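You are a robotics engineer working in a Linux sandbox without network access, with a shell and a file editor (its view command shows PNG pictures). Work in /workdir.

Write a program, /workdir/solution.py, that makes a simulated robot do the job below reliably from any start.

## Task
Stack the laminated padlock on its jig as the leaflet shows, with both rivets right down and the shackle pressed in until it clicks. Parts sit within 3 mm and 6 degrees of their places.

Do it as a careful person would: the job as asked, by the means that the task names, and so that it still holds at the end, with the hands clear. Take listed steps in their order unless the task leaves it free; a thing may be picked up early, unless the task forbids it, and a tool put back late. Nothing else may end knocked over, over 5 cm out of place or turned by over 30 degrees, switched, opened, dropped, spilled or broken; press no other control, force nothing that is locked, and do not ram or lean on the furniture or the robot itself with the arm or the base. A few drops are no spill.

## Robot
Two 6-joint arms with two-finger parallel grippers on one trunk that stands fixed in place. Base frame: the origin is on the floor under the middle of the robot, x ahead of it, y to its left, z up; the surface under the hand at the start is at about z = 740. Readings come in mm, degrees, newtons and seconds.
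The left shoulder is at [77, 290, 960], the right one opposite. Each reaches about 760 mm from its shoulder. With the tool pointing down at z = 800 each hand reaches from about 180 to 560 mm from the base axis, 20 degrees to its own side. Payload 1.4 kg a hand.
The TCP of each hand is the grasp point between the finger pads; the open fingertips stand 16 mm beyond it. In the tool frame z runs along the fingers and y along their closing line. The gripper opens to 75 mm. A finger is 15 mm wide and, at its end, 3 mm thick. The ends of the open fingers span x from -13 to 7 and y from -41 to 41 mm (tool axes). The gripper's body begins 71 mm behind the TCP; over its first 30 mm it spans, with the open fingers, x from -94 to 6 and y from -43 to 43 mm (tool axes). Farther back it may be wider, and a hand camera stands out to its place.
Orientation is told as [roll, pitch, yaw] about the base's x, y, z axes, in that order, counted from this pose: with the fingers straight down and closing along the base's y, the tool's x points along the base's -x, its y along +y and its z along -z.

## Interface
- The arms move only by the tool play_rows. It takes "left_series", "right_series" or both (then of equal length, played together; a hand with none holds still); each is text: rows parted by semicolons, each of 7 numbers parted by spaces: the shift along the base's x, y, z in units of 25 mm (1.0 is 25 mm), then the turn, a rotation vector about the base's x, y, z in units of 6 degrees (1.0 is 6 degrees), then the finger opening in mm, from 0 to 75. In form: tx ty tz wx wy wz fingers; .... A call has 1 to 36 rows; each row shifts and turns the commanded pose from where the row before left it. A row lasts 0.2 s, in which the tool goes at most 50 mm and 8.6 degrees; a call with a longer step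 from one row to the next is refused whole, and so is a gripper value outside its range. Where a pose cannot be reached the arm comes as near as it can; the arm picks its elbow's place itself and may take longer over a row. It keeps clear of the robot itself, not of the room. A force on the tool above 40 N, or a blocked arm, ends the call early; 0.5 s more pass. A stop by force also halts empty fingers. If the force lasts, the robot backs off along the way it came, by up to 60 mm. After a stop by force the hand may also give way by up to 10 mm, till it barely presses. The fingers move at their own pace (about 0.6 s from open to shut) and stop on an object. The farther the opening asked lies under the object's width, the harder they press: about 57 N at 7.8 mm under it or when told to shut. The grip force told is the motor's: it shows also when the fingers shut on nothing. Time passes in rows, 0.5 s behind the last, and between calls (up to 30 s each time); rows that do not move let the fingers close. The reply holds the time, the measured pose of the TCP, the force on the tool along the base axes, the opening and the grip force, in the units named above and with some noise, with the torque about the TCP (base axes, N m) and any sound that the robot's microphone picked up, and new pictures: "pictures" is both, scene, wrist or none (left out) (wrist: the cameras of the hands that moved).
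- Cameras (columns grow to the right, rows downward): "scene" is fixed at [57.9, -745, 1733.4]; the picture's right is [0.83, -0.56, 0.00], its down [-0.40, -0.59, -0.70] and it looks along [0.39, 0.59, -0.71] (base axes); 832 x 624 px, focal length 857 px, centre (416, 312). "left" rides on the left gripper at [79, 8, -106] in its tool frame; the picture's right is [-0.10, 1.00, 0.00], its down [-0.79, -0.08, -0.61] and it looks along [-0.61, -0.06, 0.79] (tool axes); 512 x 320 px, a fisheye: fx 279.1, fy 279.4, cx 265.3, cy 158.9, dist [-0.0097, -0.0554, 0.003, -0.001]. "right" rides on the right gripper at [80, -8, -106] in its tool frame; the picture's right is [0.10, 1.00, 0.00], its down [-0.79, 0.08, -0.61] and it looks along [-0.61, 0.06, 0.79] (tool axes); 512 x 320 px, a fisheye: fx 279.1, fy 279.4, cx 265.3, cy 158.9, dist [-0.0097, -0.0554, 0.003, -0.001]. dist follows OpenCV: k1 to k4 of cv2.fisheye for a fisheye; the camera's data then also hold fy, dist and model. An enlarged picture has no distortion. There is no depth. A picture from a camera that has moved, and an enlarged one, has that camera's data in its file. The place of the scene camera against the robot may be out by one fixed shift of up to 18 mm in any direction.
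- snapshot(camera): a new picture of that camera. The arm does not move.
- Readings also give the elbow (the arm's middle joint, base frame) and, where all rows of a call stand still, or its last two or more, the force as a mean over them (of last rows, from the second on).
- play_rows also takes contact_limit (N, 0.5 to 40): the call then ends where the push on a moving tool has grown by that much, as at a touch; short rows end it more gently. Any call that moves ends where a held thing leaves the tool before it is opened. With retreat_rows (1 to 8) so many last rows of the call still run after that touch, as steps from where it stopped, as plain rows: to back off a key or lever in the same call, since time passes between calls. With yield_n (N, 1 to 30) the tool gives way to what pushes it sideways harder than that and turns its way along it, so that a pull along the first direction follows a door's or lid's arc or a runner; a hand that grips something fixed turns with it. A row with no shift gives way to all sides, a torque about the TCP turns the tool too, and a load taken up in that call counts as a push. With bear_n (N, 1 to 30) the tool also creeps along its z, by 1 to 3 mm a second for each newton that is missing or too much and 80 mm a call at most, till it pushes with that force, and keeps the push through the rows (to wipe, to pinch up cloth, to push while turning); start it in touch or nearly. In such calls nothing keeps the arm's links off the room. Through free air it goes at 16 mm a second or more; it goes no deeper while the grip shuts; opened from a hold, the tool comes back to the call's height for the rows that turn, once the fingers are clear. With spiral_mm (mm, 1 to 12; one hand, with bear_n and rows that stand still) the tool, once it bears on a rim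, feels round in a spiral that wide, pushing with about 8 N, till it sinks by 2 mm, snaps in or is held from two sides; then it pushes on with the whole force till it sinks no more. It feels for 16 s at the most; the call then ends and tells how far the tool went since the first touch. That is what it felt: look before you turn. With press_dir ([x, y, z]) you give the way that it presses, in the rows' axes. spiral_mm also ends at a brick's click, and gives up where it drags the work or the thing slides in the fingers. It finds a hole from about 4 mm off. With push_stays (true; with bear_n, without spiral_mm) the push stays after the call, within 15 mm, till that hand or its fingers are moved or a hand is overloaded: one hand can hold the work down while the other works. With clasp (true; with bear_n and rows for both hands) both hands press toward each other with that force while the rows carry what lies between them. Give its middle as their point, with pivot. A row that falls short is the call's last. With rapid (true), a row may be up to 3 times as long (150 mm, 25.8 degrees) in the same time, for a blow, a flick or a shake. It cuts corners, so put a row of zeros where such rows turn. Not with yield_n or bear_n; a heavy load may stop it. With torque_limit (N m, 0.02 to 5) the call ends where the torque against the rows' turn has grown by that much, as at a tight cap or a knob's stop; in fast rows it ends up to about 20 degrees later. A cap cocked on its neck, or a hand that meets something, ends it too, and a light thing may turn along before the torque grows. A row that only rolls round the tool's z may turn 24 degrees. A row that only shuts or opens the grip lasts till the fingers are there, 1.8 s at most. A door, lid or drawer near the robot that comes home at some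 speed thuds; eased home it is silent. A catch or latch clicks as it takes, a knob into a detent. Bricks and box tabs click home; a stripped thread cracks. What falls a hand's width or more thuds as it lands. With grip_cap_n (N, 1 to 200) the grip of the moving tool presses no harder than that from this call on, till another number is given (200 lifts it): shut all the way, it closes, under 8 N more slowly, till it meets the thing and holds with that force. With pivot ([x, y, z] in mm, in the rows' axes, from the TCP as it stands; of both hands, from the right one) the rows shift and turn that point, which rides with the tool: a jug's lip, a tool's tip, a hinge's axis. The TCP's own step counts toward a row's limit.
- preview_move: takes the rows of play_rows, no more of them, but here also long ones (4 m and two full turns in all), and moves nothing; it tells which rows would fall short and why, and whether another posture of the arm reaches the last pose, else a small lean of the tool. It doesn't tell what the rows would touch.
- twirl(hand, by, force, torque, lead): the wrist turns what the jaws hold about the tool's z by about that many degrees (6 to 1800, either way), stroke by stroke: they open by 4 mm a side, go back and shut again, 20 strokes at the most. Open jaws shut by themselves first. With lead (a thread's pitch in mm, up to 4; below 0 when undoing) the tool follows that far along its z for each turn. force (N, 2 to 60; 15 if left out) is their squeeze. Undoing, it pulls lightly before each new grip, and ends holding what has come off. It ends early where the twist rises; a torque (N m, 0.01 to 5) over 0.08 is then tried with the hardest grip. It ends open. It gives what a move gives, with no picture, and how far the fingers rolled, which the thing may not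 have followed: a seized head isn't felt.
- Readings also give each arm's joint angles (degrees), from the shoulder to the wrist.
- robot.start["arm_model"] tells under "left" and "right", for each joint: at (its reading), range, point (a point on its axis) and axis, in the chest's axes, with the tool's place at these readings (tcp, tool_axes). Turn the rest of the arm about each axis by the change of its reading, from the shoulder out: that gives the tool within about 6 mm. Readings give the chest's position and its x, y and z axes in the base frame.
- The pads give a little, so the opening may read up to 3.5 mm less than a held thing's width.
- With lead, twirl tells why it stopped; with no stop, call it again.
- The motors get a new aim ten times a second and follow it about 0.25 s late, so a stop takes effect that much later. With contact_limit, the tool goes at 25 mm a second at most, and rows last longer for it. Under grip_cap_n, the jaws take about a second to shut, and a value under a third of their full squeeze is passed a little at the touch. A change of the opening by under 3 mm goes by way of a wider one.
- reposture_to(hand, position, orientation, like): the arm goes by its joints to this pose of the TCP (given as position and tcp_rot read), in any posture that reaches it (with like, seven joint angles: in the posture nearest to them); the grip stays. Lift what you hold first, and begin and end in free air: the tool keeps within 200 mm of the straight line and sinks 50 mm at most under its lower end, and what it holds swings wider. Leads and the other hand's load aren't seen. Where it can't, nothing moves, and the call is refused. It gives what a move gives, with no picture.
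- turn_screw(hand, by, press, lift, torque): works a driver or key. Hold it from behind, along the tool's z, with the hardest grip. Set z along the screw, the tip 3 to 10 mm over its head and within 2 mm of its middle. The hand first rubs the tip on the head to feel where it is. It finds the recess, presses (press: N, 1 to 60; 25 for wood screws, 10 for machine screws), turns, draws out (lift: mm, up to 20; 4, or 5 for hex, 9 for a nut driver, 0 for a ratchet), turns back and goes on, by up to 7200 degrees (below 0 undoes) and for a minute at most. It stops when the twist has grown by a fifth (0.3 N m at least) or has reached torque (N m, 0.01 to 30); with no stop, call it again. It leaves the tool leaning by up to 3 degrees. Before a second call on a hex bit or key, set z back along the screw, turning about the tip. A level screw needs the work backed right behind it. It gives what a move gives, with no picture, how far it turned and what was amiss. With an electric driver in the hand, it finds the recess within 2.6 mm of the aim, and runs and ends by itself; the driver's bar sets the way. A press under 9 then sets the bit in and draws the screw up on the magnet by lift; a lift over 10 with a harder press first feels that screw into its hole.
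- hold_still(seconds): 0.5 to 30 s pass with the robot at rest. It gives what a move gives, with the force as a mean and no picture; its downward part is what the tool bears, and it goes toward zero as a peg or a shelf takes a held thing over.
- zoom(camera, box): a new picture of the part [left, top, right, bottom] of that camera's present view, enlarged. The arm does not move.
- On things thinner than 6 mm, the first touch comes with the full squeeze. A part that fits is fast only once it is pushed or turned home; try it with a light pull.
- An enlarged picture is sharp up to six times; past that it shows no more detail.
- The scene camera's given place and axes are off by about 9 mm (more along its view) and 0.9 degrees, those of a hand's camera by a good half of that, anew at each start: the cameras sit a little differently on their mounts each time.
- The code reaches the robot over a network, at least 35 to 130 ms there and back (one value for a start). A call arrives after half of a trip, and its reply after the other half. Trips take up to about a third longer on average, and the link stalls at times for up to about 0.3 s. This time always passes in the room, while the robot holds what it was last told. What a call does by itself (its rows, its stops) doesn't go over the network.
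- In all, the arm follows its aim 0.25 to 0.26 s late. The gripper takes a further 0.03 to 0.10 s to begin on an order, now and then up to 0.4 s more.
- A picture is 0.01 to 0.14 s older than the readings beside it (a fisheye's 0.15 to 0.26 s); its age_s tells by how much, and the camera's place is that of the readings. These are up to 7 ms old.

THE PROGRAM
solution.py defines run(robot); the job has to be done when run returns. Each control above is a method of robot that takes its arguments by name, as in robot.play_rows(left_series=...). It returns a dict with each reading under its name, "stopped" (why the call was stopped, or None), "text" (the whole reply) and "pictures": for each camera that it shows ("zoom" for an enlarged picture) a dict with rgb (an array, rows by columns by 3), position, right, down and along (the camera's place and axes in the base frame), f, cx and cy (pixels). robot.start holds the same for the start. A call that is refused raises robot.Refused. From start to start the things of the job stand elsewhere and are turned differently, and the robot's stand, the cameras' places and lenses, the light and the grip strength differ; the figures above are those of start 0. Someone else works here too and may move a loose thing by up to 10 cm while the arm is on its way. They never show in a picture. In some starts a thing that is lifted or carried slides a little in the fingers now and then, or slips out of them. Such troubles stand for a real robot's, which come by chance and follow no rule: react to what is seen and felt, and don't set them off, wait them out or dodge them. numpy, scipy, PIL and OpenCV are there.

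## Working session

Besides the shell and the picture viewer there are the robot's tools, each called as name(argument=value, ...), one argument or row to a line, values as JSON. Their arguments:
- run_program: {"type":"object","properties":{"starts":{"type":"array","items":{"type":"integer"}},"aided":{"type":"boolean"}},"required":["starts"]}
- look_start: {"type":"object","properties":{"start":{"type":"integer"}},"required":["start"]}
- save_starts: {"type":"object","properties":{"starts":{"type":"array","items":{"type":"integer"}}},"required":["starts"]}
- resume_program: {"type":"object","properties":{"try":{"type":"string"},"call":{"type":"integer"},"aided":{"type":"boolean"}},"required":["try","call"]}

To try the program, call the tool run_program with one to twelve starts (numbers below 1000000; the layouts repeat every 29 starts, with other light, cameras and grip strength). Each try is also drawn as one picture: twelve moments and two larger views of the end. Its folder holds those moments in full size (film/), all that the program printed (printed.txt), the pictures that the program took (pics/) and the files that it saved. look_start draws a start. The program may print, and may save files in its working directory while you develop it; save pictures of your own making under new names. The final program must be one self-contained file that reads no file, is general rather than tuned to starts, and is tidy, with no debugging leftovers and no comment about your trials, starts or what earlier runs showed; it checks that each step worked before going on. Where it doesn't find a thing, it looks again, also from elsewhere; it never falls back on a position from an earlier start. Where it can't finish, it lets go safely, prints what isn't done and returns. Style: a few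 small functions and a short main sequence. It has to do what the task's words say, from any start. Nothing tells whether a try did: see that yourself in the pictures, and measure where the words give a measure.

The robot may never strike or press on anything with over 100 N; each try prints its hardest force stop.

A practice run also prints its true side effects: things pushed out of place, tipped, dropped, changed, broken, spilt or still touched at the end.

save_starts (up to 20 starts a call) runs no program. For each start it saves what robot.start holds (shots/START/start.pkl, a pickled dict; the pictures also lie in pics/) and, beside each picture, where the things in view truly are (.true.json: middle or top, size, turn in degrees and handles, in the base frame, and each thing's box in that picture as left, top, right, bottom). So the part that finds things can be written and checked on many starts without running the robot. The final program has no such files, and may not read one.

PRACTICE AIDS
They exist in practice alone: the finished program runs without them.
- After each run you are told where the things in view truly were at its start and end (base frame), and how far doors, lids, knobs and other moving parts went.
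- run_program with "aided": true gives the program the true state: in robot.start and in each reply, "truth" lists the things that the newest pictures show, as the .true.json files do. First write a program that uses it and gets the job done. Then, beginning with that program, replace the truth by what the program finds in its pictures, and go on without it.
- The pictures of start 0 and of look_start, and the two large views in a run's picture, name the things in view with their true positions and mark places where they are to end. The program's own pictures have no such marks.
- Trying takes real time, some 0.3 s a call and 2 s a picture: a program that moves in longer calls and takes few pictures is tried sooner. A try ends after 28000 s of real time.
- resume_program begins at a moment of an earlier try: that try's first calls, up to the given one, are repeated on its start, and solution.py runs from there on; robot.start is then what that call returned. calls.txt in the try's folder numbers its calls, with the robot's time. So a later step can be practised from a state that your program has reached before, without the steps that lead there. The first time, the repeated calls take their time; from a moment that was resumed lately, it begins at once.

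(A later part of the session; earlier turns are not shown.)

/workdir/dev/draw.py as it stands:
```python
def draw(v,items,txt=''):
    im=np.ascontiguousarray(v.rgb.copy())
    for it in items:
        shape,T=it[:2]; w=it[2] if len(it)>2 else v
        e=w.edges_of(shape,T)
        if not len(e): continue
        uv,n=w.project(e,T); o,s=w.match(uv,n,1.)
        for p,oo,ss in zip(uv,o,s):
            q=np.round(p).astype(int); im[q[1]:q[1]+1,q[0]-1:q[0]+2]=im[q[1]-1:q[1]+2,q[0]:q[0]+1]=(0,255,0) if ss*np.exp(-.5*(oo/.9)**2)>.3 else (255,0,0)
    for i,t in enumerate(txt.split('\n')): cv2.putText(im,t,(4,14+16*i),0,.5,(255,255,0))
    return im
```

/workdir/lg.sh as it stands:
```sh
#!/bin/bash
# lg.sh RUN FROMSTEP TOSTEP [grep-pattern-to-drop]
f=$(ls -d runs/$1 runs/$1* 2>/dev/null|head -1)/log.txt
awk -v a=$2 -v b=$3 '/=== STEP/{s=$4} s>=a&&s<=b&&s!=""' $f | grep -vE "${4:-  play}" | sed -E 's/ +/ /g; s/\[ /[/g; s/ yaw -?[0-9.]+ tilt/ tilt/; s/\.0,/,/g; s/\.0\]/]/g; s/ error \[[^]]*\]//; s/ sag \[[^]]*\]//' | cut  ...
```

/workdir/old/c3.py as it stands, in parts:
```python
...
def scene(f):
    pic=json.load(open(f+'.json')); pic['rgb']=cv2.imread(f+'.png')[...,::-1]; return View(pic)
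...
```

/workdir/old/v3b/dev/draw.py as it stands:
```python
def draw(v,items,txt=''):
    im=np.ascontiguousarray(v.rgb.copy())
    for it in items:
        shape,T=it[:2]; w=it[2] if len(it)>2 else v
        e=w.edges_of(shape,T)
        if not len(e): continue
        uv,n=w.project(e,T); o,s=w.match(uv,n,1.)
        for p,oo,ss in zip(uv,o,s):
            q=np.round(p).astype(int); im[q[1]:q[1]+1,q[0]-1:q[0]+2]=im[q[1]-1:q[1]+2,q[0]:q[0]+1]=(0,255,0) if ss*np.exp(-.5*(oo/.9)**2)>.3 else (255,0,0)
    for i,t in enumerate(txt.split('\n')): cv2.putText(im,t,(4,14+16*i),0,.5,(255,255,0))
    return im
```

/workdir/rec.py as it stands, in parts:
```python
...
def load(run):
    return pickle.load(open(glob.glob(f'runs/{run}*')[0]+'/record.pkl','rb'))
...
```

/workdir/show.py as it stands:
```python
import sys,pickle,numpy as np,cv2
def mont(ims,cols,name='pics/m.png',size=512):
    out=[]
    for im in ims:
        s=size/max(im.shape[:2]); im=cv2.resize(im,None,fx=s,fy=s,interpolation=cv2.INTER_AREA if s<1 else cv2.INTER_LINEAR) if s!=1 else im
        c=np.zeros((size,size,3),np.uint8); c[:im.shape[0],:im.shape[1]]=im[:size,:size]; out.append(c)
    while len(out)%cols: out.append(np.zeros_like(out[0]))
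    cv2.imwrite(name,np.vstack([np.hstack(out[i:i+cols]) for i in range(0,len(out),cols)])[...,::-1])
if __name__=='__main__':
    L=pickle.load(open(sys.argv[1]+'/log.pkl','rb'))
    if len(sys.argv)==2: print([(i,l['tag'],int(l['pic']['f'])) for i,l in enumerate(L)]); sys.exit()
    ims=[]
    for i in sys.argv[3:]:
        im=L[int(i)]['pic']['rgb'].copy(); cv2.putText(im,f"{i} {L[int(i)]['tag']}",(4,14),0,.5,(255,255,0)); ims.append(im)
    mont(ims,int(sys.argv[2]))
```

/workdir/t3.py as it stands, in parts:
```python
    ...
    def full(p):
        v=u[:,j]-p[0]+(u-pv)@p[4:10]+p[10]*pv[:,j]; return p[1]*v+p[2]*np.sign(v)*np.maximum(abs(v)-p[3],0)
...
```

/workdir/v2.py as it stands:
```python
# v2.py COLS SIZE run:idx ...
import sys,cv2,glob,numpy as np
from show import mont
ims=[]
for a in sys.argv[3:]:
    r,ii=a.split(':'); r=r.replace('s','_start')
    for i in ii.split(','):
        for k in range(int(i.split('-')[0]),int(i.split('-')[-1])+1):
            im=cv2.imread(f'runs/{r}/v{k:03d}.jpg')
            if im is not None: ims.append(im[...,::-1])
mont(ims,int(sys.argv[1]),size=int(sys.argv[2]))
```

```bash
cd /workdir && python - <<'E'
import pickle,numpy as np
R,S=pickle.load(open('runs/028_start33/record.pkl','rb'))
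for i in (715,716,718,720,722,724):
    n,k,r=R[i]; t=r['text']; j=t.find('left hand out'); print(i,r['t'],len(k['left_series'].split(';')),r['stopped'],t[j:j+260].replace('\n',' | ') if j>0 else '', r['left_joint angles'])
E
./lg.sh 028_start8 10 10 '  play| settle| locate|overlook|feed|sightings|scrutinise| refit| at \[' | head -50
```

```text
715 942.9 3 None  [40.7, 69.3, 0.0, 59.0, 47.0, 54.7, 93.1]
716 945.6 27 None left hand out of reach, approached as far as the arm can: row 10 (row 10: the arm can't take that pose from this posture; short by 7.0 mm and 5.0 degrees) | right_position: [354.7, -299.0, 922.8] | right_tcp_rot: [1.0, -17.2, -3.9] | right_wrist_force: [-0.3, -0.2,  [42.7, 78.4, 0.0, 20.5, 81.6, 78.8, 79.9]
718 948.0 20 None left hand out of reach, approached as far as the arm can: row 3 (row 3: joint 4 at its end (1 is at the shoulder); short by 7.0 mm and 5.0 degrees) | right_position: [354.7, -299.0, 922.7] | right_tcp_rot: [1.0, -17.2, -3.9] | right_wrist_force: [0.4, 0.4, -0.2] | rig [43.3, 78.6, 0.0, 18.1, 83.4, 82.8, 78.0]
720 952.1 33 None left hand out of reach, approached as far as the arm can: row 8 (row 8: joint 4 at its end (1 is at the shoulder); short by 7.0 mm and 5.0 degrees) | right_position: [354.6, -299.0, 922.6] | right_tcp_rot: [1.0, -17.2, -3.9] | right_wrist_force: [-0.8, 0.3, -0.1] | ri [40.5, 78.9, 0.0, 19.0, 84.4, 81.0, 47.3]
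722 955.3 29 None left hand out of reach, approached as far as the arm can: row 4 (row 4: joint 4 at its end (1 is at the shoulder); short by 7.0 mm and 4.0 degrees) | right_position: [354.5, -299.0, 922.5] | right_tcp_rot: [1.0, -17.2, -3.9] | right_wrist_force: [-0.7, -0.2, -0.1] | r [40.1, 78.3, 0.0, 23.3, 85.1, 80.8, 38.2]
724 958.8 25 None left hand out of reach, approached as far as the arm can: row 5 (row 5: joint 4 at its end (1 is at the shoulder); short by 6.0 mm and 5.0 degrees) | right_position: [354.5, -299.5, 922.7] | right_tcp_rot: [1.0, -17.1, -3.9] | right_wrist_force: [0.2, 0.1, 0.2] | righ [39.7, 75.8, 0.0, 30.6, 86.5, 82.4, 24.2]
[640] === STEP 10 cpu 185 t 603.6 789.0
[640] plan shackle right direct cost 0.9 own lean 25 tool [25.00 2.38 -0.24] open 54.4 foot 34.0
[652] gripped 42.5 [-1.53 -0.15 -1.23 -0.04 0.30 0.02]
[657] SABOTAGE shackle
[657] TROUBLE dropped on purpose
[664] PIC 221 shackle 0.06 [561.07 -178.52 777.98] tilt 1 TRUE [505, -179, 753] tilt 90 z [748, 758]
[665] PIC 222 shackle 0.62 [504.72 -176.44 752.81] tilt 90 TRUE [505, -179, 753] tilt 90 z [748, 758]
[666] PIC 223 shackle 0.61 [504.78 -176.32 752.81] tilt 90 TRUE [505, -179, 753] tilt 90 z [748, 758]
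[667] PIC 224 shackle 0.62 [504.76 -176.26 752.81] tilt 90 TRUE [505, -179, 753] tilt 90 z [748, 758]
[667] plan shackle right rough cost 16.9 own lean 75 tool [15.00 0.00 -87.27] open 54.4 foot 40.6
[686] gripped 42.2 [-0.60 -2.17 0.33 -1.01 0.02 -0.01]
[687] lay down shackle cost 9.1 [12.00 0.00 -80.00] part tilt 87
[698] PIC 232 shackle 0.06 [561.54 -178.60 777.99] tilt 0 TRUE [360, -150, 745] tilt 90 z [740, 749]
[699] PIC 233 shackle 0.28 [444.17 -320.03 753.91] tilt 80 TRUE [360, -150, 745] tilt 90 z [740, 749]
[701] PIC 234 shackle 0.76 [359.69 -147.33 746.19] tilt 90 TRUE [360, -150, 745] tilt 90 z [740, 749]
[701] plan shackle right direct cost 6.8 own lean 55 tool [-35.00 0.00 100.40] open 54.4 foot 28.5
[719] gripped 42.3 [0.16 -0.05 -0.19 0.48 0.13 0.08]
[790] seated True [-0.13 -0.06 0.79 -0.13 -0.44 1.50]
[792] seated True [-0.17 0.02 0.89 0.39 -0.49 1.76]
[792] TROUBLE the shackle is not right down
[801] PIC 254 shackle 0.52 [505.45 -42.28 791.65] tilt 0 TRUE [506, -47, 793] tilt 0 z [761, 826]
[802] PIC 255 shackle 0.45 [504.02 -42.24 793.77] tilt 1 TRUE [506, -47, 793] tilt 0 z [761, 826]
[803] PIC 256 shackle 0.16 [503.87 -42.29 806.89] tilt 2 TRUE [506, -47, 793] tilt 0 z [761, 826]
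[804] PIC 257 shackle 0.12 [504.96 -42.07 817.06] tilt 0 TRUE [506, -47, 793] tilt 0 z [761, 826]
[805] PIC 258 shackle 0.26 [436.35 67.83 750.49] tilt 90 TRUE [506, -47, 793] tilt 0 z [761, 826]
[806] PIC 259 shackle 0.33 [488.83 79.69 752.60] tilt 90 TRUE [506, -47, 793] tilt 0 z [761, 826]
[807] PIC 260 shackle 0.36 [456.75 72.88 761.90] tilt 88 TRUE [506, -47, 793] tilt 0 z [761, 826]
[807] plan shackle left direct cost 2.1 own lean 40 tool [40.00 0.18 1.10] open 54.4 foot 34.0
[824] gripped 42.3 [-0.94 0.41 0.84 -0.46 1.19 0.02]
[827] TROUBLE the shackle is not seen in the fingers
[831] TROUBLE the jig is not seen where it should be
[832] lay down shackle cost 15.3 [-30.00 0.00 -100.00] part tilt 69
[846] PIC 272 shackle 0.61 [361.75 149.07 754.81] tilt 72 TRUE [363, 142, 753] tilt 109 z [738, 769]
[847] PIC 273 shackle 0.42 [362.91 149.38 752.57] tilt 76 TRUE [363, 142, 753] tilt 109 z [738, 769]
[848] PIC 274 shackle 0.21 [354.92 149.36 746.20] tilt 90 TRUE [363, 142, 753] tilt 109 z [738, 769]
[848] plan shackle left rough cost 16.9 own lean 87 tool [15.00 -0.73 82.77] open 54.4 foot 41.5
[860] TROUBLE the shackle is not seen where it was
[868] PIC 280 shackle 0.51 [362.69 147.31 753.49] tilt 75 TRUE [363, 140, 752] tilt 106 z [739, 766]
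[869] PIC 281 shackle 0.51 [362.74 147.30 753.47] tilt 76 TRUE [363, 140, 752] tilt 106 z [739, 766]
[870] PIC 282 shackle 0.63 [362.57 147.18 753.74] tilt 74 TRUE [363, 140, 752] tilt 106 z [739, 766]
[870] plan shackle left rough cost 16.8 own lean 89 tool [15.00 0.94 80.13] open 54.4 foot 41.4
[873] TROUBLE the shackle is not seen where it was
[881] PIC 286 shackle 0.46 [362.64 147.32 753.45] tilt 76 TRUE [363, 140, 752] tilt 106 z [739, 766]
[882] PIC 287 shackle 0.61 [362.36 147.16 753.81] tilt 74 TRUE [363, 140, 752] tilt 106 z [739, 766]
[883] PIC 288 shackle 0.47 [362.65 147.27 753.45] tilt 76 TRUE [363, 140, 752] tilt 106 z [739, 766]
[883] plan shackle left rough cost 16.8 own lean 89 tool [15.00 1.04 80.12] open 54.4 foot 41.4
[895] TROUBLE the shackle is not seen where it was
[903] PIC 294 shackle 0.65 [360.95 146.62 753.63] tilt 75 TRUE [362, 140, 752] tilt 106 z [738, 766]
[903] plan shackle left rough cost 16.7 own lean 90 tool [15.00 0.20 80.97] open 54.4 foot 41.4
[915] TROUBLE the shackle is not seen where it was
```

```bash
cd /workdir && awk -F'[][]' '$2>=719 && $2<=792' runs/028_start8/log.txt | grep -E 'SOUND|release|feed (0|1[0-9]) |TROUBLE' | sed -E 's/ +/ /g' | cut -c1-170; awk -F'[][]' '$2>=772 && $2<=789' runs/028_start8/log.txt | grep -E 'play' | sed -E 's/ +/ /g' | cut -c1-150; grep -h SOUND runs/02[5-8]*/log.txt | sed -E 's/.*SOUND//' | sort | uniq -c
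```

```text
[725] feed 0 gap 8.3 [ 4.31 -0.06 -33.28 -0.21 -0.26 -0.18] lag [-5.75 -2.50 3.15]
[740] feed 10 gap -3.8 [ -0.81 -0.15 -21.18 0.56 1.24 -0.16] lag [-8.60 -1.82 4.55]
[747] release at [ 2.53 1.47 10.68 0.75 -2.55 -0.94]
[766] feed 0 gap 18.4 [ -1.32 -1.85 -43.45 -0.39 0.68 0.07] lag [-4.82 -1.44 4.68]
[781] release at [ 0.76 -0.11 7.27 -0.50 -1.38 -1.12]
[785] play r 2 read-aim [-2.59 -1.38 18.02 -0.52 -1.58 -1.35] F [-5.00 0.80 5.10] open 42.3 SOUND snap
[786] play r 4 read-aim [-6.29 -2.79 3.36 -0.22 0.29 -0.08] F [-0.80 -0.30 0.90] open 42.3 SOUND pop
[787] play r 3 read-aim [-5.29 -1.59 4.66 0.09 0.01 -0.05] F [-0.10 -0.10 0.90] open 52.1 SOUND snap
[792] TROUBLE the shackle is not right down
[772] play r 2 read-aim [-8.60 -5.26 -1.37 -0.74 0.97 0.14] F [-1.70 -1.70 0.80] open 42.3 
[773] play r 2 read-aim [-9.21 -5.37 -2.17 -0.91 1.16 0.12] F [-2.20 -1.90 0.00] open 42.3 
[775] play r 2 read-aim [-9.96 -4.97 -2.67 -0.96 1.15 0.24] F [-1.40 -1.30 0.60] open 42.3 
[776] play r 5 read-aim [-4.80 -2.15 12.08 -0.44 -0.42 -0.42] F [-5.30 -1.70 6.10] open 42.3 
[777] play r 2 read-aim [-4.80 -1.88 12.24 -0.26 -0.46 -0.54] F [-3.50 -0.80 3.40] open 42.3 
[778] play r 2 read-aim [-4.82 -1.89 12.12 -0.26 -0.46 -0.54] F [-3.10 -1.40 4.80] open 42.3 
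[779] play r 2 read-aim [-3.97 -1.72 14.62 -0.43 -0.77 -0.79] F [-5.10 -1.50 5.20] open 42.3 
[780] play r 2 read-aim [-2.92 -1.53 14.72 -0.57 -0.88 -0.95] F [-4.30 -1.60 3.70] open 42.3 
[781] play r 2 read-aim [-2.29 -1.68 16.62 -0.51 -1.08 -0.96] F [-5.10 -0.30 5.00] open 42.3 
[782] play r 2 read-aim [-2.29 -1.28 17.72 -0.58 -1.39 -1.24] F [-5.10 -1.40 5.70] open 42.3 
[783] play r 2 read-aim [-2.59 -1.28 14.32 -0.64 -1.29 -1.22] F [-6.00 -0.60 4.10] open 42.3 
[784] play r 2 read-aim [-2.59 -1.28 16.52 -0.63 -1.39 -1.22] F [-5.60 -0.80 5.20] open 42.3 
[785] play r 2 read-aim [-2.59 -1.38 18.02 -0.52 -1.58 -1.35] F [-5.00 0.80 5.10] open 42.3 SOUND snap
[786] play r 4 read-aim [-6.29 -2.79 3.36 -0.22 0.29 -0.08] F [-0.80 -0.30 0.90] open 42.3 SOUND pop
[787] play r 3 read-aim [-5.29 -1.59 4.66 0.09 0.01 -0.05] F [-0.10 -0.10 0.90] open 52.1 SOUND snap
[788] play r 5 read-aim [-5.51 -2.17 -4.99 -0.16 0.54 0.27] F [-0.40 -0.40 -1.70] open 52.1 
[789] play r 13 read-aim [-2.68 0.43 10.32 0.38 -1.14 0.30] F [-0.50 0.50 0.70] open 52.1 
      2  pop
     15  snap
```

```bash
cd /workdir && python - <<'E'
import pickle,numpy as np,glob
np.set_printoptions(precision=1,suppress=True)
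for f in sorted(glob.glob('runs/02[4-8]*/record.pkl')):
    R,S=pickle.load(open(f,'rb'))
    for i,(n,k,r) in enumerate(R):
        if 'heard' in r and 'snap' in str(r['heard']) and i+3<len(R):
            s='left' if 'left_series' in k else 'right'
            z=[R[j][2][s+'_position'][2] for j in range(i-2,i+3) if s+'_position' in R[j][2]]
            dz=sum(float(x.split()[2]) for x in R[i+1][1].get(s+'_series','0 0 0').split(';'))*25
            print(f[5:17],i,repr(r['heard']),np.array(z)-r[s+'_position'][2],'ease %.1f'%dz,'F',r[s+'_wrist_force'][2],R[i+1][2].get(s+'_wrist_force',[0,0,0])[2],[R[j][2].get('heard') for j in range(i+1,i+4)])
E
```

```text
026_start35/ 616 'snap' [1.  0.7 0.  0.9 0.9] ease 14.3 F 4.4 -0.2 [None, None, None]
026_start36/ 492 'snap' [1.  0.8 0.  0.3 0.5] ease 13.8 F 3.7 0.7 [None, None, None]
026_start37/ 409 'snap' [20.7  4.   0.  -0.1  0. ] ease 4.8 F -0.3 -0.9 [None, None, None]
026_start38/ 463 'snap' [0.5 0.4 0.  0.2 0.5] ease 6.8 F 1.2 -0.2 [None, None, None]
027_start29/ 558 'snap' [1.3 1.  0.  0.6 0.8] ease 8.0 F 3.9 1.7 [None, None, None]
027_start30/ 456 'snap' [16.9  0.  -0.1 -0.1] ease -5.1 F -0.3 -0.6 [None, None, None]
027_start31/ 600 'snap' [ 5.2  0.8  0.  -0.6 -0.6] ease 6.5 F 3.0 -2.5 [None, None, None]
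027_start32/ 524 'snap' [3.7 0.6 0.  0.5 0.5] ease 7.1 F 3.7 0.8 [None, None, None]
027_start34/ 470 'snap' [0.8 0.4 0.  0.7 0.9] ease 11.6 F 3.9 0.0 [None, None, None]
027_start39/ 509 'snap' [0.3 0.2 0.  0.5 0.4] ease 14.5 F 2.9 0.5 [None, None, None]
027_start40/ 491 'snap' [1.1 0.8 0.  0.6 0.6] ease 9.5 F 4.6 0.1 [None, None, None]
028_start12/ 861 'snap' [1.  0.9 0.  0.9 0.8] ease 11.7 F 7.0 2.7 [None, None, None]
028_start33/ 788 'snap' [1.  0.8 0.  0.8 0.9] ease 14.5 F 5.0 1.1 [None, None, None]
028_start8/r 784 'snap' [1.3 1.  0.  1.  2.3] ease 15.7 F 5.1 0.9 ['pop', 'snap', None]
028_start8/r 786 'snap' [-2.3 -1.3  0.  20.8 60.3] ease 30.5 F 0.9 -1.7 [None, None, None]
```

```bash
cd /workdir && ./lg.sh 028_start12 8 8 '  play| settle| locate|overlook|feed|sightings|scrutinise| refit| at \[' | head -70 | cut -c1-130
```

```text
[422] === STEP 8 cpu 116 t 542.6 499.3
[422] plan rivet right direct cost 0.1 own lean 20 tool [20.00 -0.13 -0.60] open 19.2 foot 29.0
[433] gripped 7.0 [-0.52 0.09 -1.13 -0.24 -0.83 0.12]
[438] SABOTAGE rivet
[438] TROUBLE dropped on purpose
[445] PIC 152 rivet 0.05 [476.64 -260.03 764.98] tilt 0 TRUE [524, -255, 765] tilt 0 z [748, 782]
[448] PIC 153 rivet 0.41 [621.48 -346.03 744.65] tilt 86 TRUE [524, -255, 765] tilt 0 z [748, 782]
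[451] PIC 155 rivet 0.05 [476.93 -260.14 765.01] tilt 0 TRUE [524, -255, 765] tilt 0 z [748, 782]
[452] PIC 156 rivet 0.38 [635.87 -329.81 744.66] tilt 86 TRUE [524, -255, 765] tilt 0 z [748, 782]
[453] PIC 157 rivet 0.52 [644.22 -253.07 746.74] tilt 86 TRUE [524, -255, 765] tilt 0 z [748, 782]
[454] plan rivet right rough cost 35.1 own lean 79 tool [15.00 -19.55 87.78] open 14.2 foot 35.7
[457] TROUBLE the rivet is not seen where it was
[464] PIC 161 rivet 0.13 [474.48 -260.78 764.84] tilt 4 TRUE [524, -255, 765] tilt 0 z [748, 782]
[465] PIC 162 rivet 0.49 [647.98 -253.45 748.15] tilt 81 TRUE [524, -255, 765] tilt 0 z [748, 782]
[467] PIC 163 rivet 0.43 [531.37 -342.85 745.82] tilt 89 TRUE [524, -255, 765] tilt 0 z [748, 782]
[467] plan rivet right rough cost 38.7 own lean 65 tool [15.00 21.91 -89.45] open 14.2 foot 29.8
[470] TROUBLE the rivet is not seen where it was
[477] PIC 167 rivet 0.09 [475.00 -258.87 764.83] tilt 4 TRUE [524, -255, 765] tilt 0 z [748, 782]
[483] PIC 169 rivet 0.06 [476.39 -259.98 764.96] tilt 1 TRUE [524, -255, 765] tilt 0 z [748, 782]
[486] PIC 170 rivet 0.57 [657.71 -255.79 747.53] tilt 88 TRUE [524, -255, 765] tilt 0 z [748, 782]
[486] plan rivet right direct cost 18.3 own lean 53 tool [-35.00 20.07 -96.23] open 19.2 foot 23.7
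[501] TROUBLE the rivet is not seen where it was
[508] PIC 176 rivet 0.04 [476.71 -259.86 764.99] tilt 0 TRUE [524, -255, 765] tilt 0 z [748, 782]
[515] PIC 178 rivet 0.36 [636.60 -329.74 744.65] tilt 86 TRUE [524, -255, 765] tilt 0 z [748, 782]
[516] PIC 179 rivet 0.30 [636.42 -349.28 744.65] tilt 86 TRUE [524, -255, 765] tilt 0 z [748, 782]
[517] PIC 180 rivet 0.31 [636.39 -349.22 744.65] tilt 86 TRUE [524, -255, 765] tilt 0 z [748, 782]
[520] PIC 182 rivet 0.12 [473.30 -259.77 764.75] tilt 6 TRUE [524, -255, 765] tilt 0 z [748, 782]
[522] PIC 183 rivet 0.35 [632.77 -324.75 748.62] tilt 78 TRUE [524, -255, 765] tilt 0 z [748, 782]
[523] PIC 184 rivet 0.42 [523.86 -324.81 744.65] tilt 86 TRUE [524, -255, 765] tilt 0 z [748, 782]
[526] PIC 186 rivet 0.13 [474.14 -260.98 764.80] tilt 5 TRUE [524, -255, 765] tilt 0 z [748, 782]
[527] PIC 187 rivet 0.44 [531.75 -342.67 745.78] tilt 89 TRUE [524, -255, 765] tilt 0 z [748, 782]
[528] PIC 188 rivet 0.43 [531.72 -342.74 745.77] tilt 89 TRUE [524, -255, 765] tilt 0 z [748, 782]
[532] PIC 190 rivet 0.06 [475.54 -259.81 764.91] tilt 2 TRUE [524, -255, 765] tilt 0 z [748, 782]
[534] PIC 191 rivet 0.40 [636.03 -331.05 744.66] tilt 86 TRUE [524, -255, 765] tilt 0 z [748, 782]
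[535] PIC 192 rivet 0.37 [633.94 -330.56 745.52] tilt 81 TRUE [524, -255, 765] tilt 0 z [748, 782]
[566] PIC 201 rivet 0.24 [587.44 -152.37 749.39] tilt 84 TRUE [524, -255, 765] tilt 0 z [748, 782]
[568] PIC 202 rivet 0.19 [594.21 -152.15 753.23] tilt 86 TRUE [524, -255, 765] tilt 0 z [748, 782]
[573] PIC 204 rivet 0.22 [596.05 -152.75 751.25] tilt 86 TRUE [524, -255, 765] tilt 0 z [748, 782]
[574] PIC 205 rivet 0.23 [596.06 -152.74 751.25] tilt 86 TRUE [524, -255, 765] tilt 0 z [748, 782]
[580] PIC 207 rivet 0.22 [587.95 -150.40 748.70] tilt 78 TRUE [524, -255, 765] tilt 0 z [748, 782]
[586] PIC 209 rivet 0.57 [477.56 -118.37 749.40] tilt 75 TRUE [475, -114, 749] tilt 108 z [738, 759]
[586] plan rivet right rough cost 22.7 own lean 60 tool [45.00 0.45 51.89] open 9.8 foot 20.5
[604] gripped 2.4 [-1.01 -0.25 -0.18 -0.24 0.57 -0.14]
[605] lay down rivet cost 11.2 [30.00 0.00 -70.00] part tilt 89
[615] PIC 217 rivet 0.04 [476.82 -260.19 765.00] tilt 0 TRUE [524, -255, 765] tilt 0 z [748, 782]
[616] PIC 218 rivet 0.42 [522.83 -325.80 744.65] tilt 86 TRUE [524, -255, 765] tilt 0 z [748, 782]
[617] PIC 219 rivet 0.35 [500.63 -325.46 744.65] tilt 86 TRUE [524, -255, 765] tilt 0 z [748, 782]
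[618] PIC 220 rivet 0.38 [530.08 -325.66 744.64] tilt 86 TRUE [524, -255, 765] tilt 0 z [748, 782]
[622] PIC 222 rivet 0.40 [529.75 -325.93 744.64] tilt 86 TRUE [524, -255, 765] tilt 0 z [748, 782]
[623] PIC 223 rivet 0.34 [445.04 -325.02 744.65] tilt 86 TRUE [524, -255, 765] tilt 0 z [748, 782]
[624] PIC 224 rivet 0.37 [436.60 -325.01 744.65] tilt 86 TRUE [524, -255, 765] tilt 0 z [748, 782]
[627] PIC 226 rivet 0.04 [477.04 -259.85 765.02] tilt 0 TRUE [524, -255, 765] tilt 0 z [748, 782]
[628] PIC 227 rivet 0.56 [364.64 -152.58 744.65] tilt 86 TRUE [363, -148, 743] tilt 86 z [736, 750]
[629] PIC 228 rivet 0.12 [475.60 -217.58 757.94] tilt 81 TRUE [524, -255, 765] tilt 0 z [748, 782]
[630] PIC 229 rivet 0.14 [478.05 -217.15 756.27] tilt 79 TRUE [524, -255, 765] tilt 0 z [748, 782]
[630] plan rivet right direct cost 6.7 own lean 51 tool [-35.00 0.00 109.09] open 19.2 foot 23.8
[646] gripped 6.6 [0.75 0.44 -0.57 0.29 -1.13 -0.16]
[703] seated True [-0.06 -0.29 -0.12 0.10 -0.03 -0.00]
```

```bash
cd /workdir && python v2.py 3 480 028s12:151,157,170,200,208,209
```

```text
(no output)
```

View /workdir/pics/m.png

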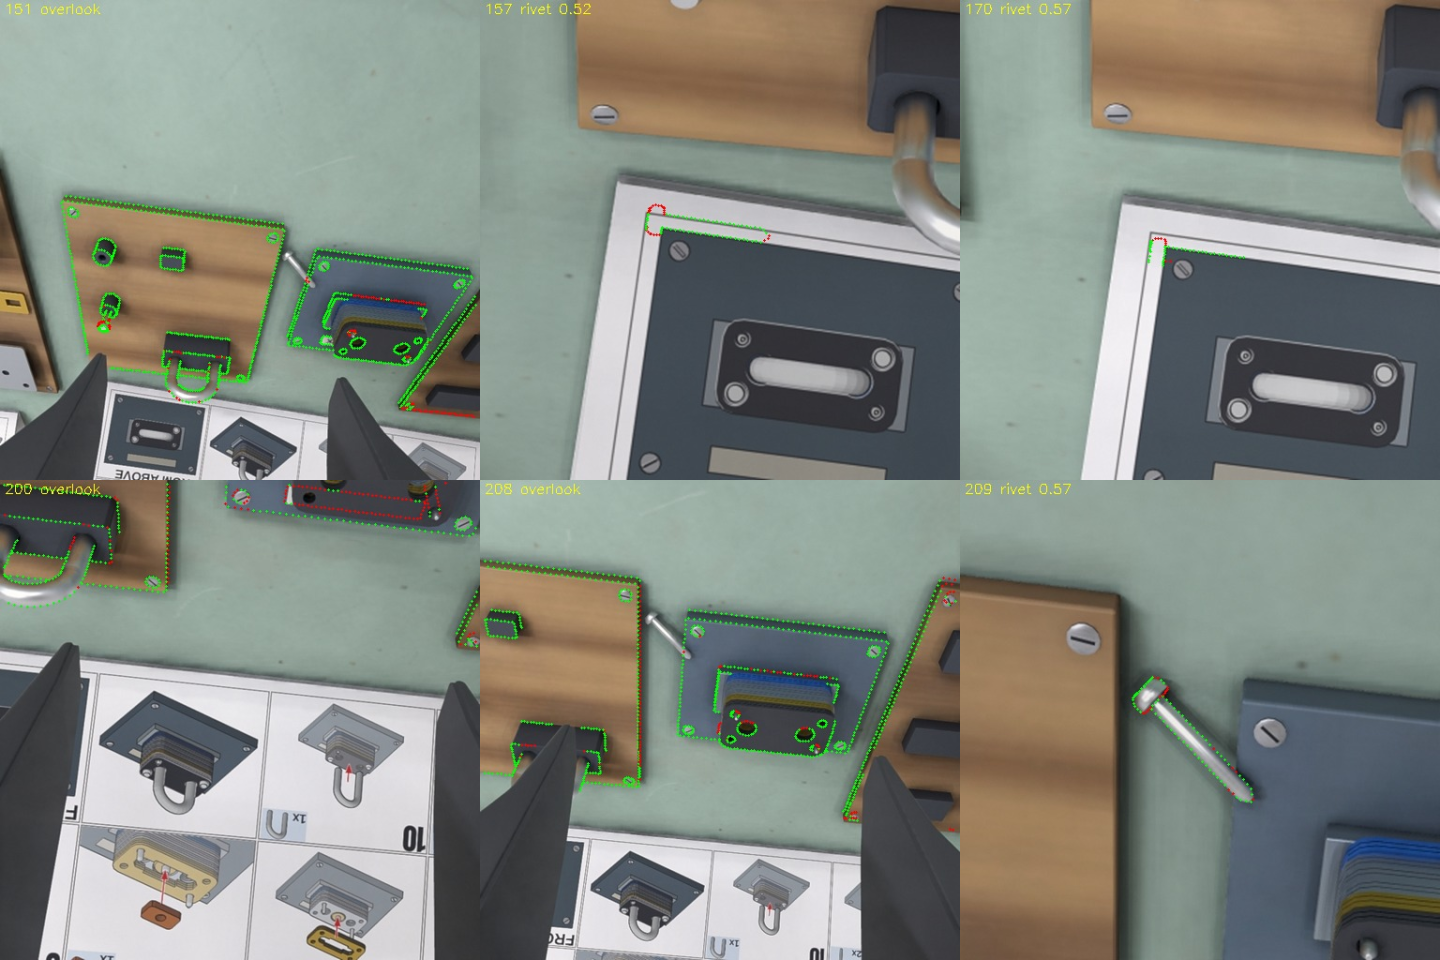

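```bash
cd /workdir && awk -F'[][]' '$2>=438 && $2<=453' runs/028_start12/log.txt | grep -E 'sightings|PIC' | sed -E 's/ +/ /g; s/\.0//g' | cut -c1-900; cat lib.py; cat t15.py
```

```text
[444] PIC 151 overlook
[445] PIC 152 rivet 05 [ 476.64 -2603 764.98] tilt 0 TRUE [524, -255, 765] yaw -90 tilt 0 z [748, 782]
[445] sightings [([444, -321, 745], 0.29), ([458, -337, 745], 0.41), ([442, -340, 745], 0.39), ([451, -151, 751], 0.3), ([457, -115, 745], 0.26), ([456, -115, 745], 0.27), ([452, -116, 745], 0.17), ([441, -119, 745], 0.13), ([545, -323, 745], 0.5), ([521, -325, 745], 0.52), ([488, -325, 745], 0.52), ([481, -118, 745], 0.5), ([486, -130, 745], 0.4), ([472, -115, 745], 0.44), ([481, -118, 745], 0.5), ([475, -124, 745], 0.46), ([486, -130, 745], 0.4), ([615, -346, 745], 0.54), ([628, -346, 745], 0.5), ([636, -346, 745], 0.45), ([658, -192, 747], 0.56), ([656, -158, 749], 0.43), ([652, -190, 745], 0.16), ([562, -132, 745], 0.28), ([650, -62, 745], 0.55), ([563, -137, 745], 0.37)]
[448] PIC 153 rivet 0.41 [ 621.48 -3463 744.65] tilt 86 TRUE [524, -255, 765] yaw -90 tilt 0 z [748, 782]
[450] PIC 154 overlook
[451] PIC 155 rivet 05 [ 476.93 -260.14 7651] tilt 0 TRUE [524, -255, 765] yaw -90 tilt 0 z [748, 782]
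[451] sightings [([441, -270, 745], 0.1), ([441, -224, 745], 06), ([441, -293, 749], 0.12), ([453, -115, 745], 0.16), ([452, -153, 751], 0.14), ([441, -152, 745], 0.1), ([462, -115, 745], 0.18), ([459, -83, 745], 0.19), ([439, -95, 745], 0.1), ([560, -304, 745], 0.3), ([556, -338, 745], 0.53), ([545, -322, 745], 0.4), ([481, -117, 745], 0.5), ([480, -140, 746], 0.33), ([475, -124, 745], 0.47), ([481, -117, 745], 0.5), ([479, -141, 746], 0.35), ([488, -136, 745], 0.3), ([635, -330, 745], 0.65), ([623, -325, 745], 0.45), ([655, -249, 745], 0.55), ([654, -191, 751], 0.4), ([659, -190, 746], 0.4), ([658, -160, 746], 0.42), ([659, -20, 745], 0.48), ([643, -126, 745], 0.54), ([653, -29, 745], 0.43)]
[452] PIC 156 rivet 0.38 [ 635.87 -329.81 744.66] tilt 86 TRUE [524, -255, 765] yaw -90 tilt 0 z [748, 782]
[453] PIC 157 rivet 0.52 [ 644.22 -2537 746.74] tilt 86 TRUE [524, -255, 765] yaw -90 tilt 0 z [748, 782]
import pickle,sys,time,glob,os
for f in ('p0_head','p1_geom','p2_fit','p3_shapes','p4_hand','p5_spot','p6_bench','p7_work'): exec(open(f'dev/{f}.py').read())
from show import mont
from replay import Fake,picture
np.set_printoptions(precision=2,suppress=True,linewidth=200)
exec(open('dev/draw.py').read())
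LOG=[False]; DRAWN=[]; SHOWN=[]
def log(*a):
    if LOG[0]: print(*a)
def show(view,items,title,*more):
    log('PIC',title,*more); SHOWN.append((view,list(items),title)); del SHOWN[:-30]
def truth(*a): return ''
def sound(r): return ''
FAKES={}
def restore(run,w):
    d=f'runs/{run}'
    if d not in FAKES: f=Fake(d); FAKES[d]=(f,Bench(f))
    f,b=FAKES[d]; f.n=w['n']; s=copy.deepcopy(w['state']); b.stack=[b.things[i] for i in s["stack"]]
    for t,T in zip(b.things,s['things']): t.T=T
    for h,dd in zip((b.left,b.right),s['hands']):
        h.__dict__.update(dd); h.__dict__.setdefault("drift",np.zeros(6)); h.part=None if dd['part'] is None else b.things[dd['part']]
    return b,getattr(b,w['side']),b.things[w['part']],f
def watches(run):
    return pickle.load(open(f'runs/{run}/watch.pkl','rb'))
def true_things(f):
    tr=f.R[f.n-1][2].get('truth') or []
    return tr['things'] if isinstance(tr,dict) else tr
def sabotage(*a): pass
def view_at(f,n,T):
    v=View(picture(f.d,f.idx[n+1])); v.T=T; return v
# wide search pictures: candidates for dropped parts
from lib import *
def finds(run):
    return [w for w in watches(run) if w['name']=='find' and w['n']>30 and w['state']['things'][w['part']] is not None]
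def case(run,w):
    b,h,p,f=restore(run,w); v=view_at(f,w['wide'],w['viewT']).past([s.at(h.T) for s in gripper_solids(75)],1.)
    h.look=lambda pts:v; View.shows=lambda s,P:True; SHOWN.clear(); t=time.time(); f.n=w['n']; tr=[x for x in true_things(f) if x['name']==p.name]
    ok=b.find_part(h,v,p,w['middle'],150,w['seats'])
    print(run,w['pic'],p.name,ok,'%.0fs'%(time.time()-t),[s[2][-4:] for s in SHOWN],apply(p.T,p.middle).round(),'tilt %.0f'%tilt_of(p.T)); del h.look
    return draw(v,[it for s in SHOWN for it in s[1]])
if __name__=='__main__':
    LOG[0]=len(sys.argv)>1; ims=[]
    for run,pics in (('022_start1',[76]),('023_start6',[47,49]),('023_start8',[205,207]),('023_start10',[122,124])):
        for w in finds(run):
            if w['pic'] in pics: ims.append(case(run,w))
    mont(ims,4,size=500)
```

```bash
cd /workdir && ls shots | head -40 | tr '\n' ' '; python - <<'E'
import cv2,json,numpy as np,glob
from show import mont
ims=[]
for s in range(0,12):
    fs=glob.glob(f'shots/{s}/pics/*scene.png')
    if not fs: continue
    im=cv2.imread(fs[0])[...,::-1]; c=json.load(open(fs[0].replace('.png','.json')))
    g=lambda k:np.array(c[k]) if k in c else None
    pos,r,d,a=[np.array(c[k],float) for k in ('position','right','down','along')]
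    xs,ys=np.meshgrid(np.arange(900,250,-1.5),np.arange(450,-650,-1.5),indexing='ij')
    P=np.dstack([xs,ys,np.full(xs.shape,742.)])-pos
    u=(P@r)/(P@a)*c['f']+c['cx']; v=(P@d)/(P@a)*c['f']+c['cy']
    ims.append(cv2.remap(np.ascontiguousarray(im),u.astype('f'),v.astype('f'),1))
print(len(ims),ims[0].shape)
rows=[np.hstack(ims[i:i+3]) for i in range(0,len(ims)-2,3)]
cv2.imwrite('pics/m.png',cv2.resize(np.vstack(rows),None,fx=.7,fy=.7,interpolation=3)[...,::-1])
E
```

```text
0 1 10 11 12 13 14 15 16 17 18 19 2 20 21 22 23 24 25 26 27 28 29 3 30 31 32 33 34 35 36 37 38 39 4 5 6 7 8 9 12 (434, 734, 3)
```

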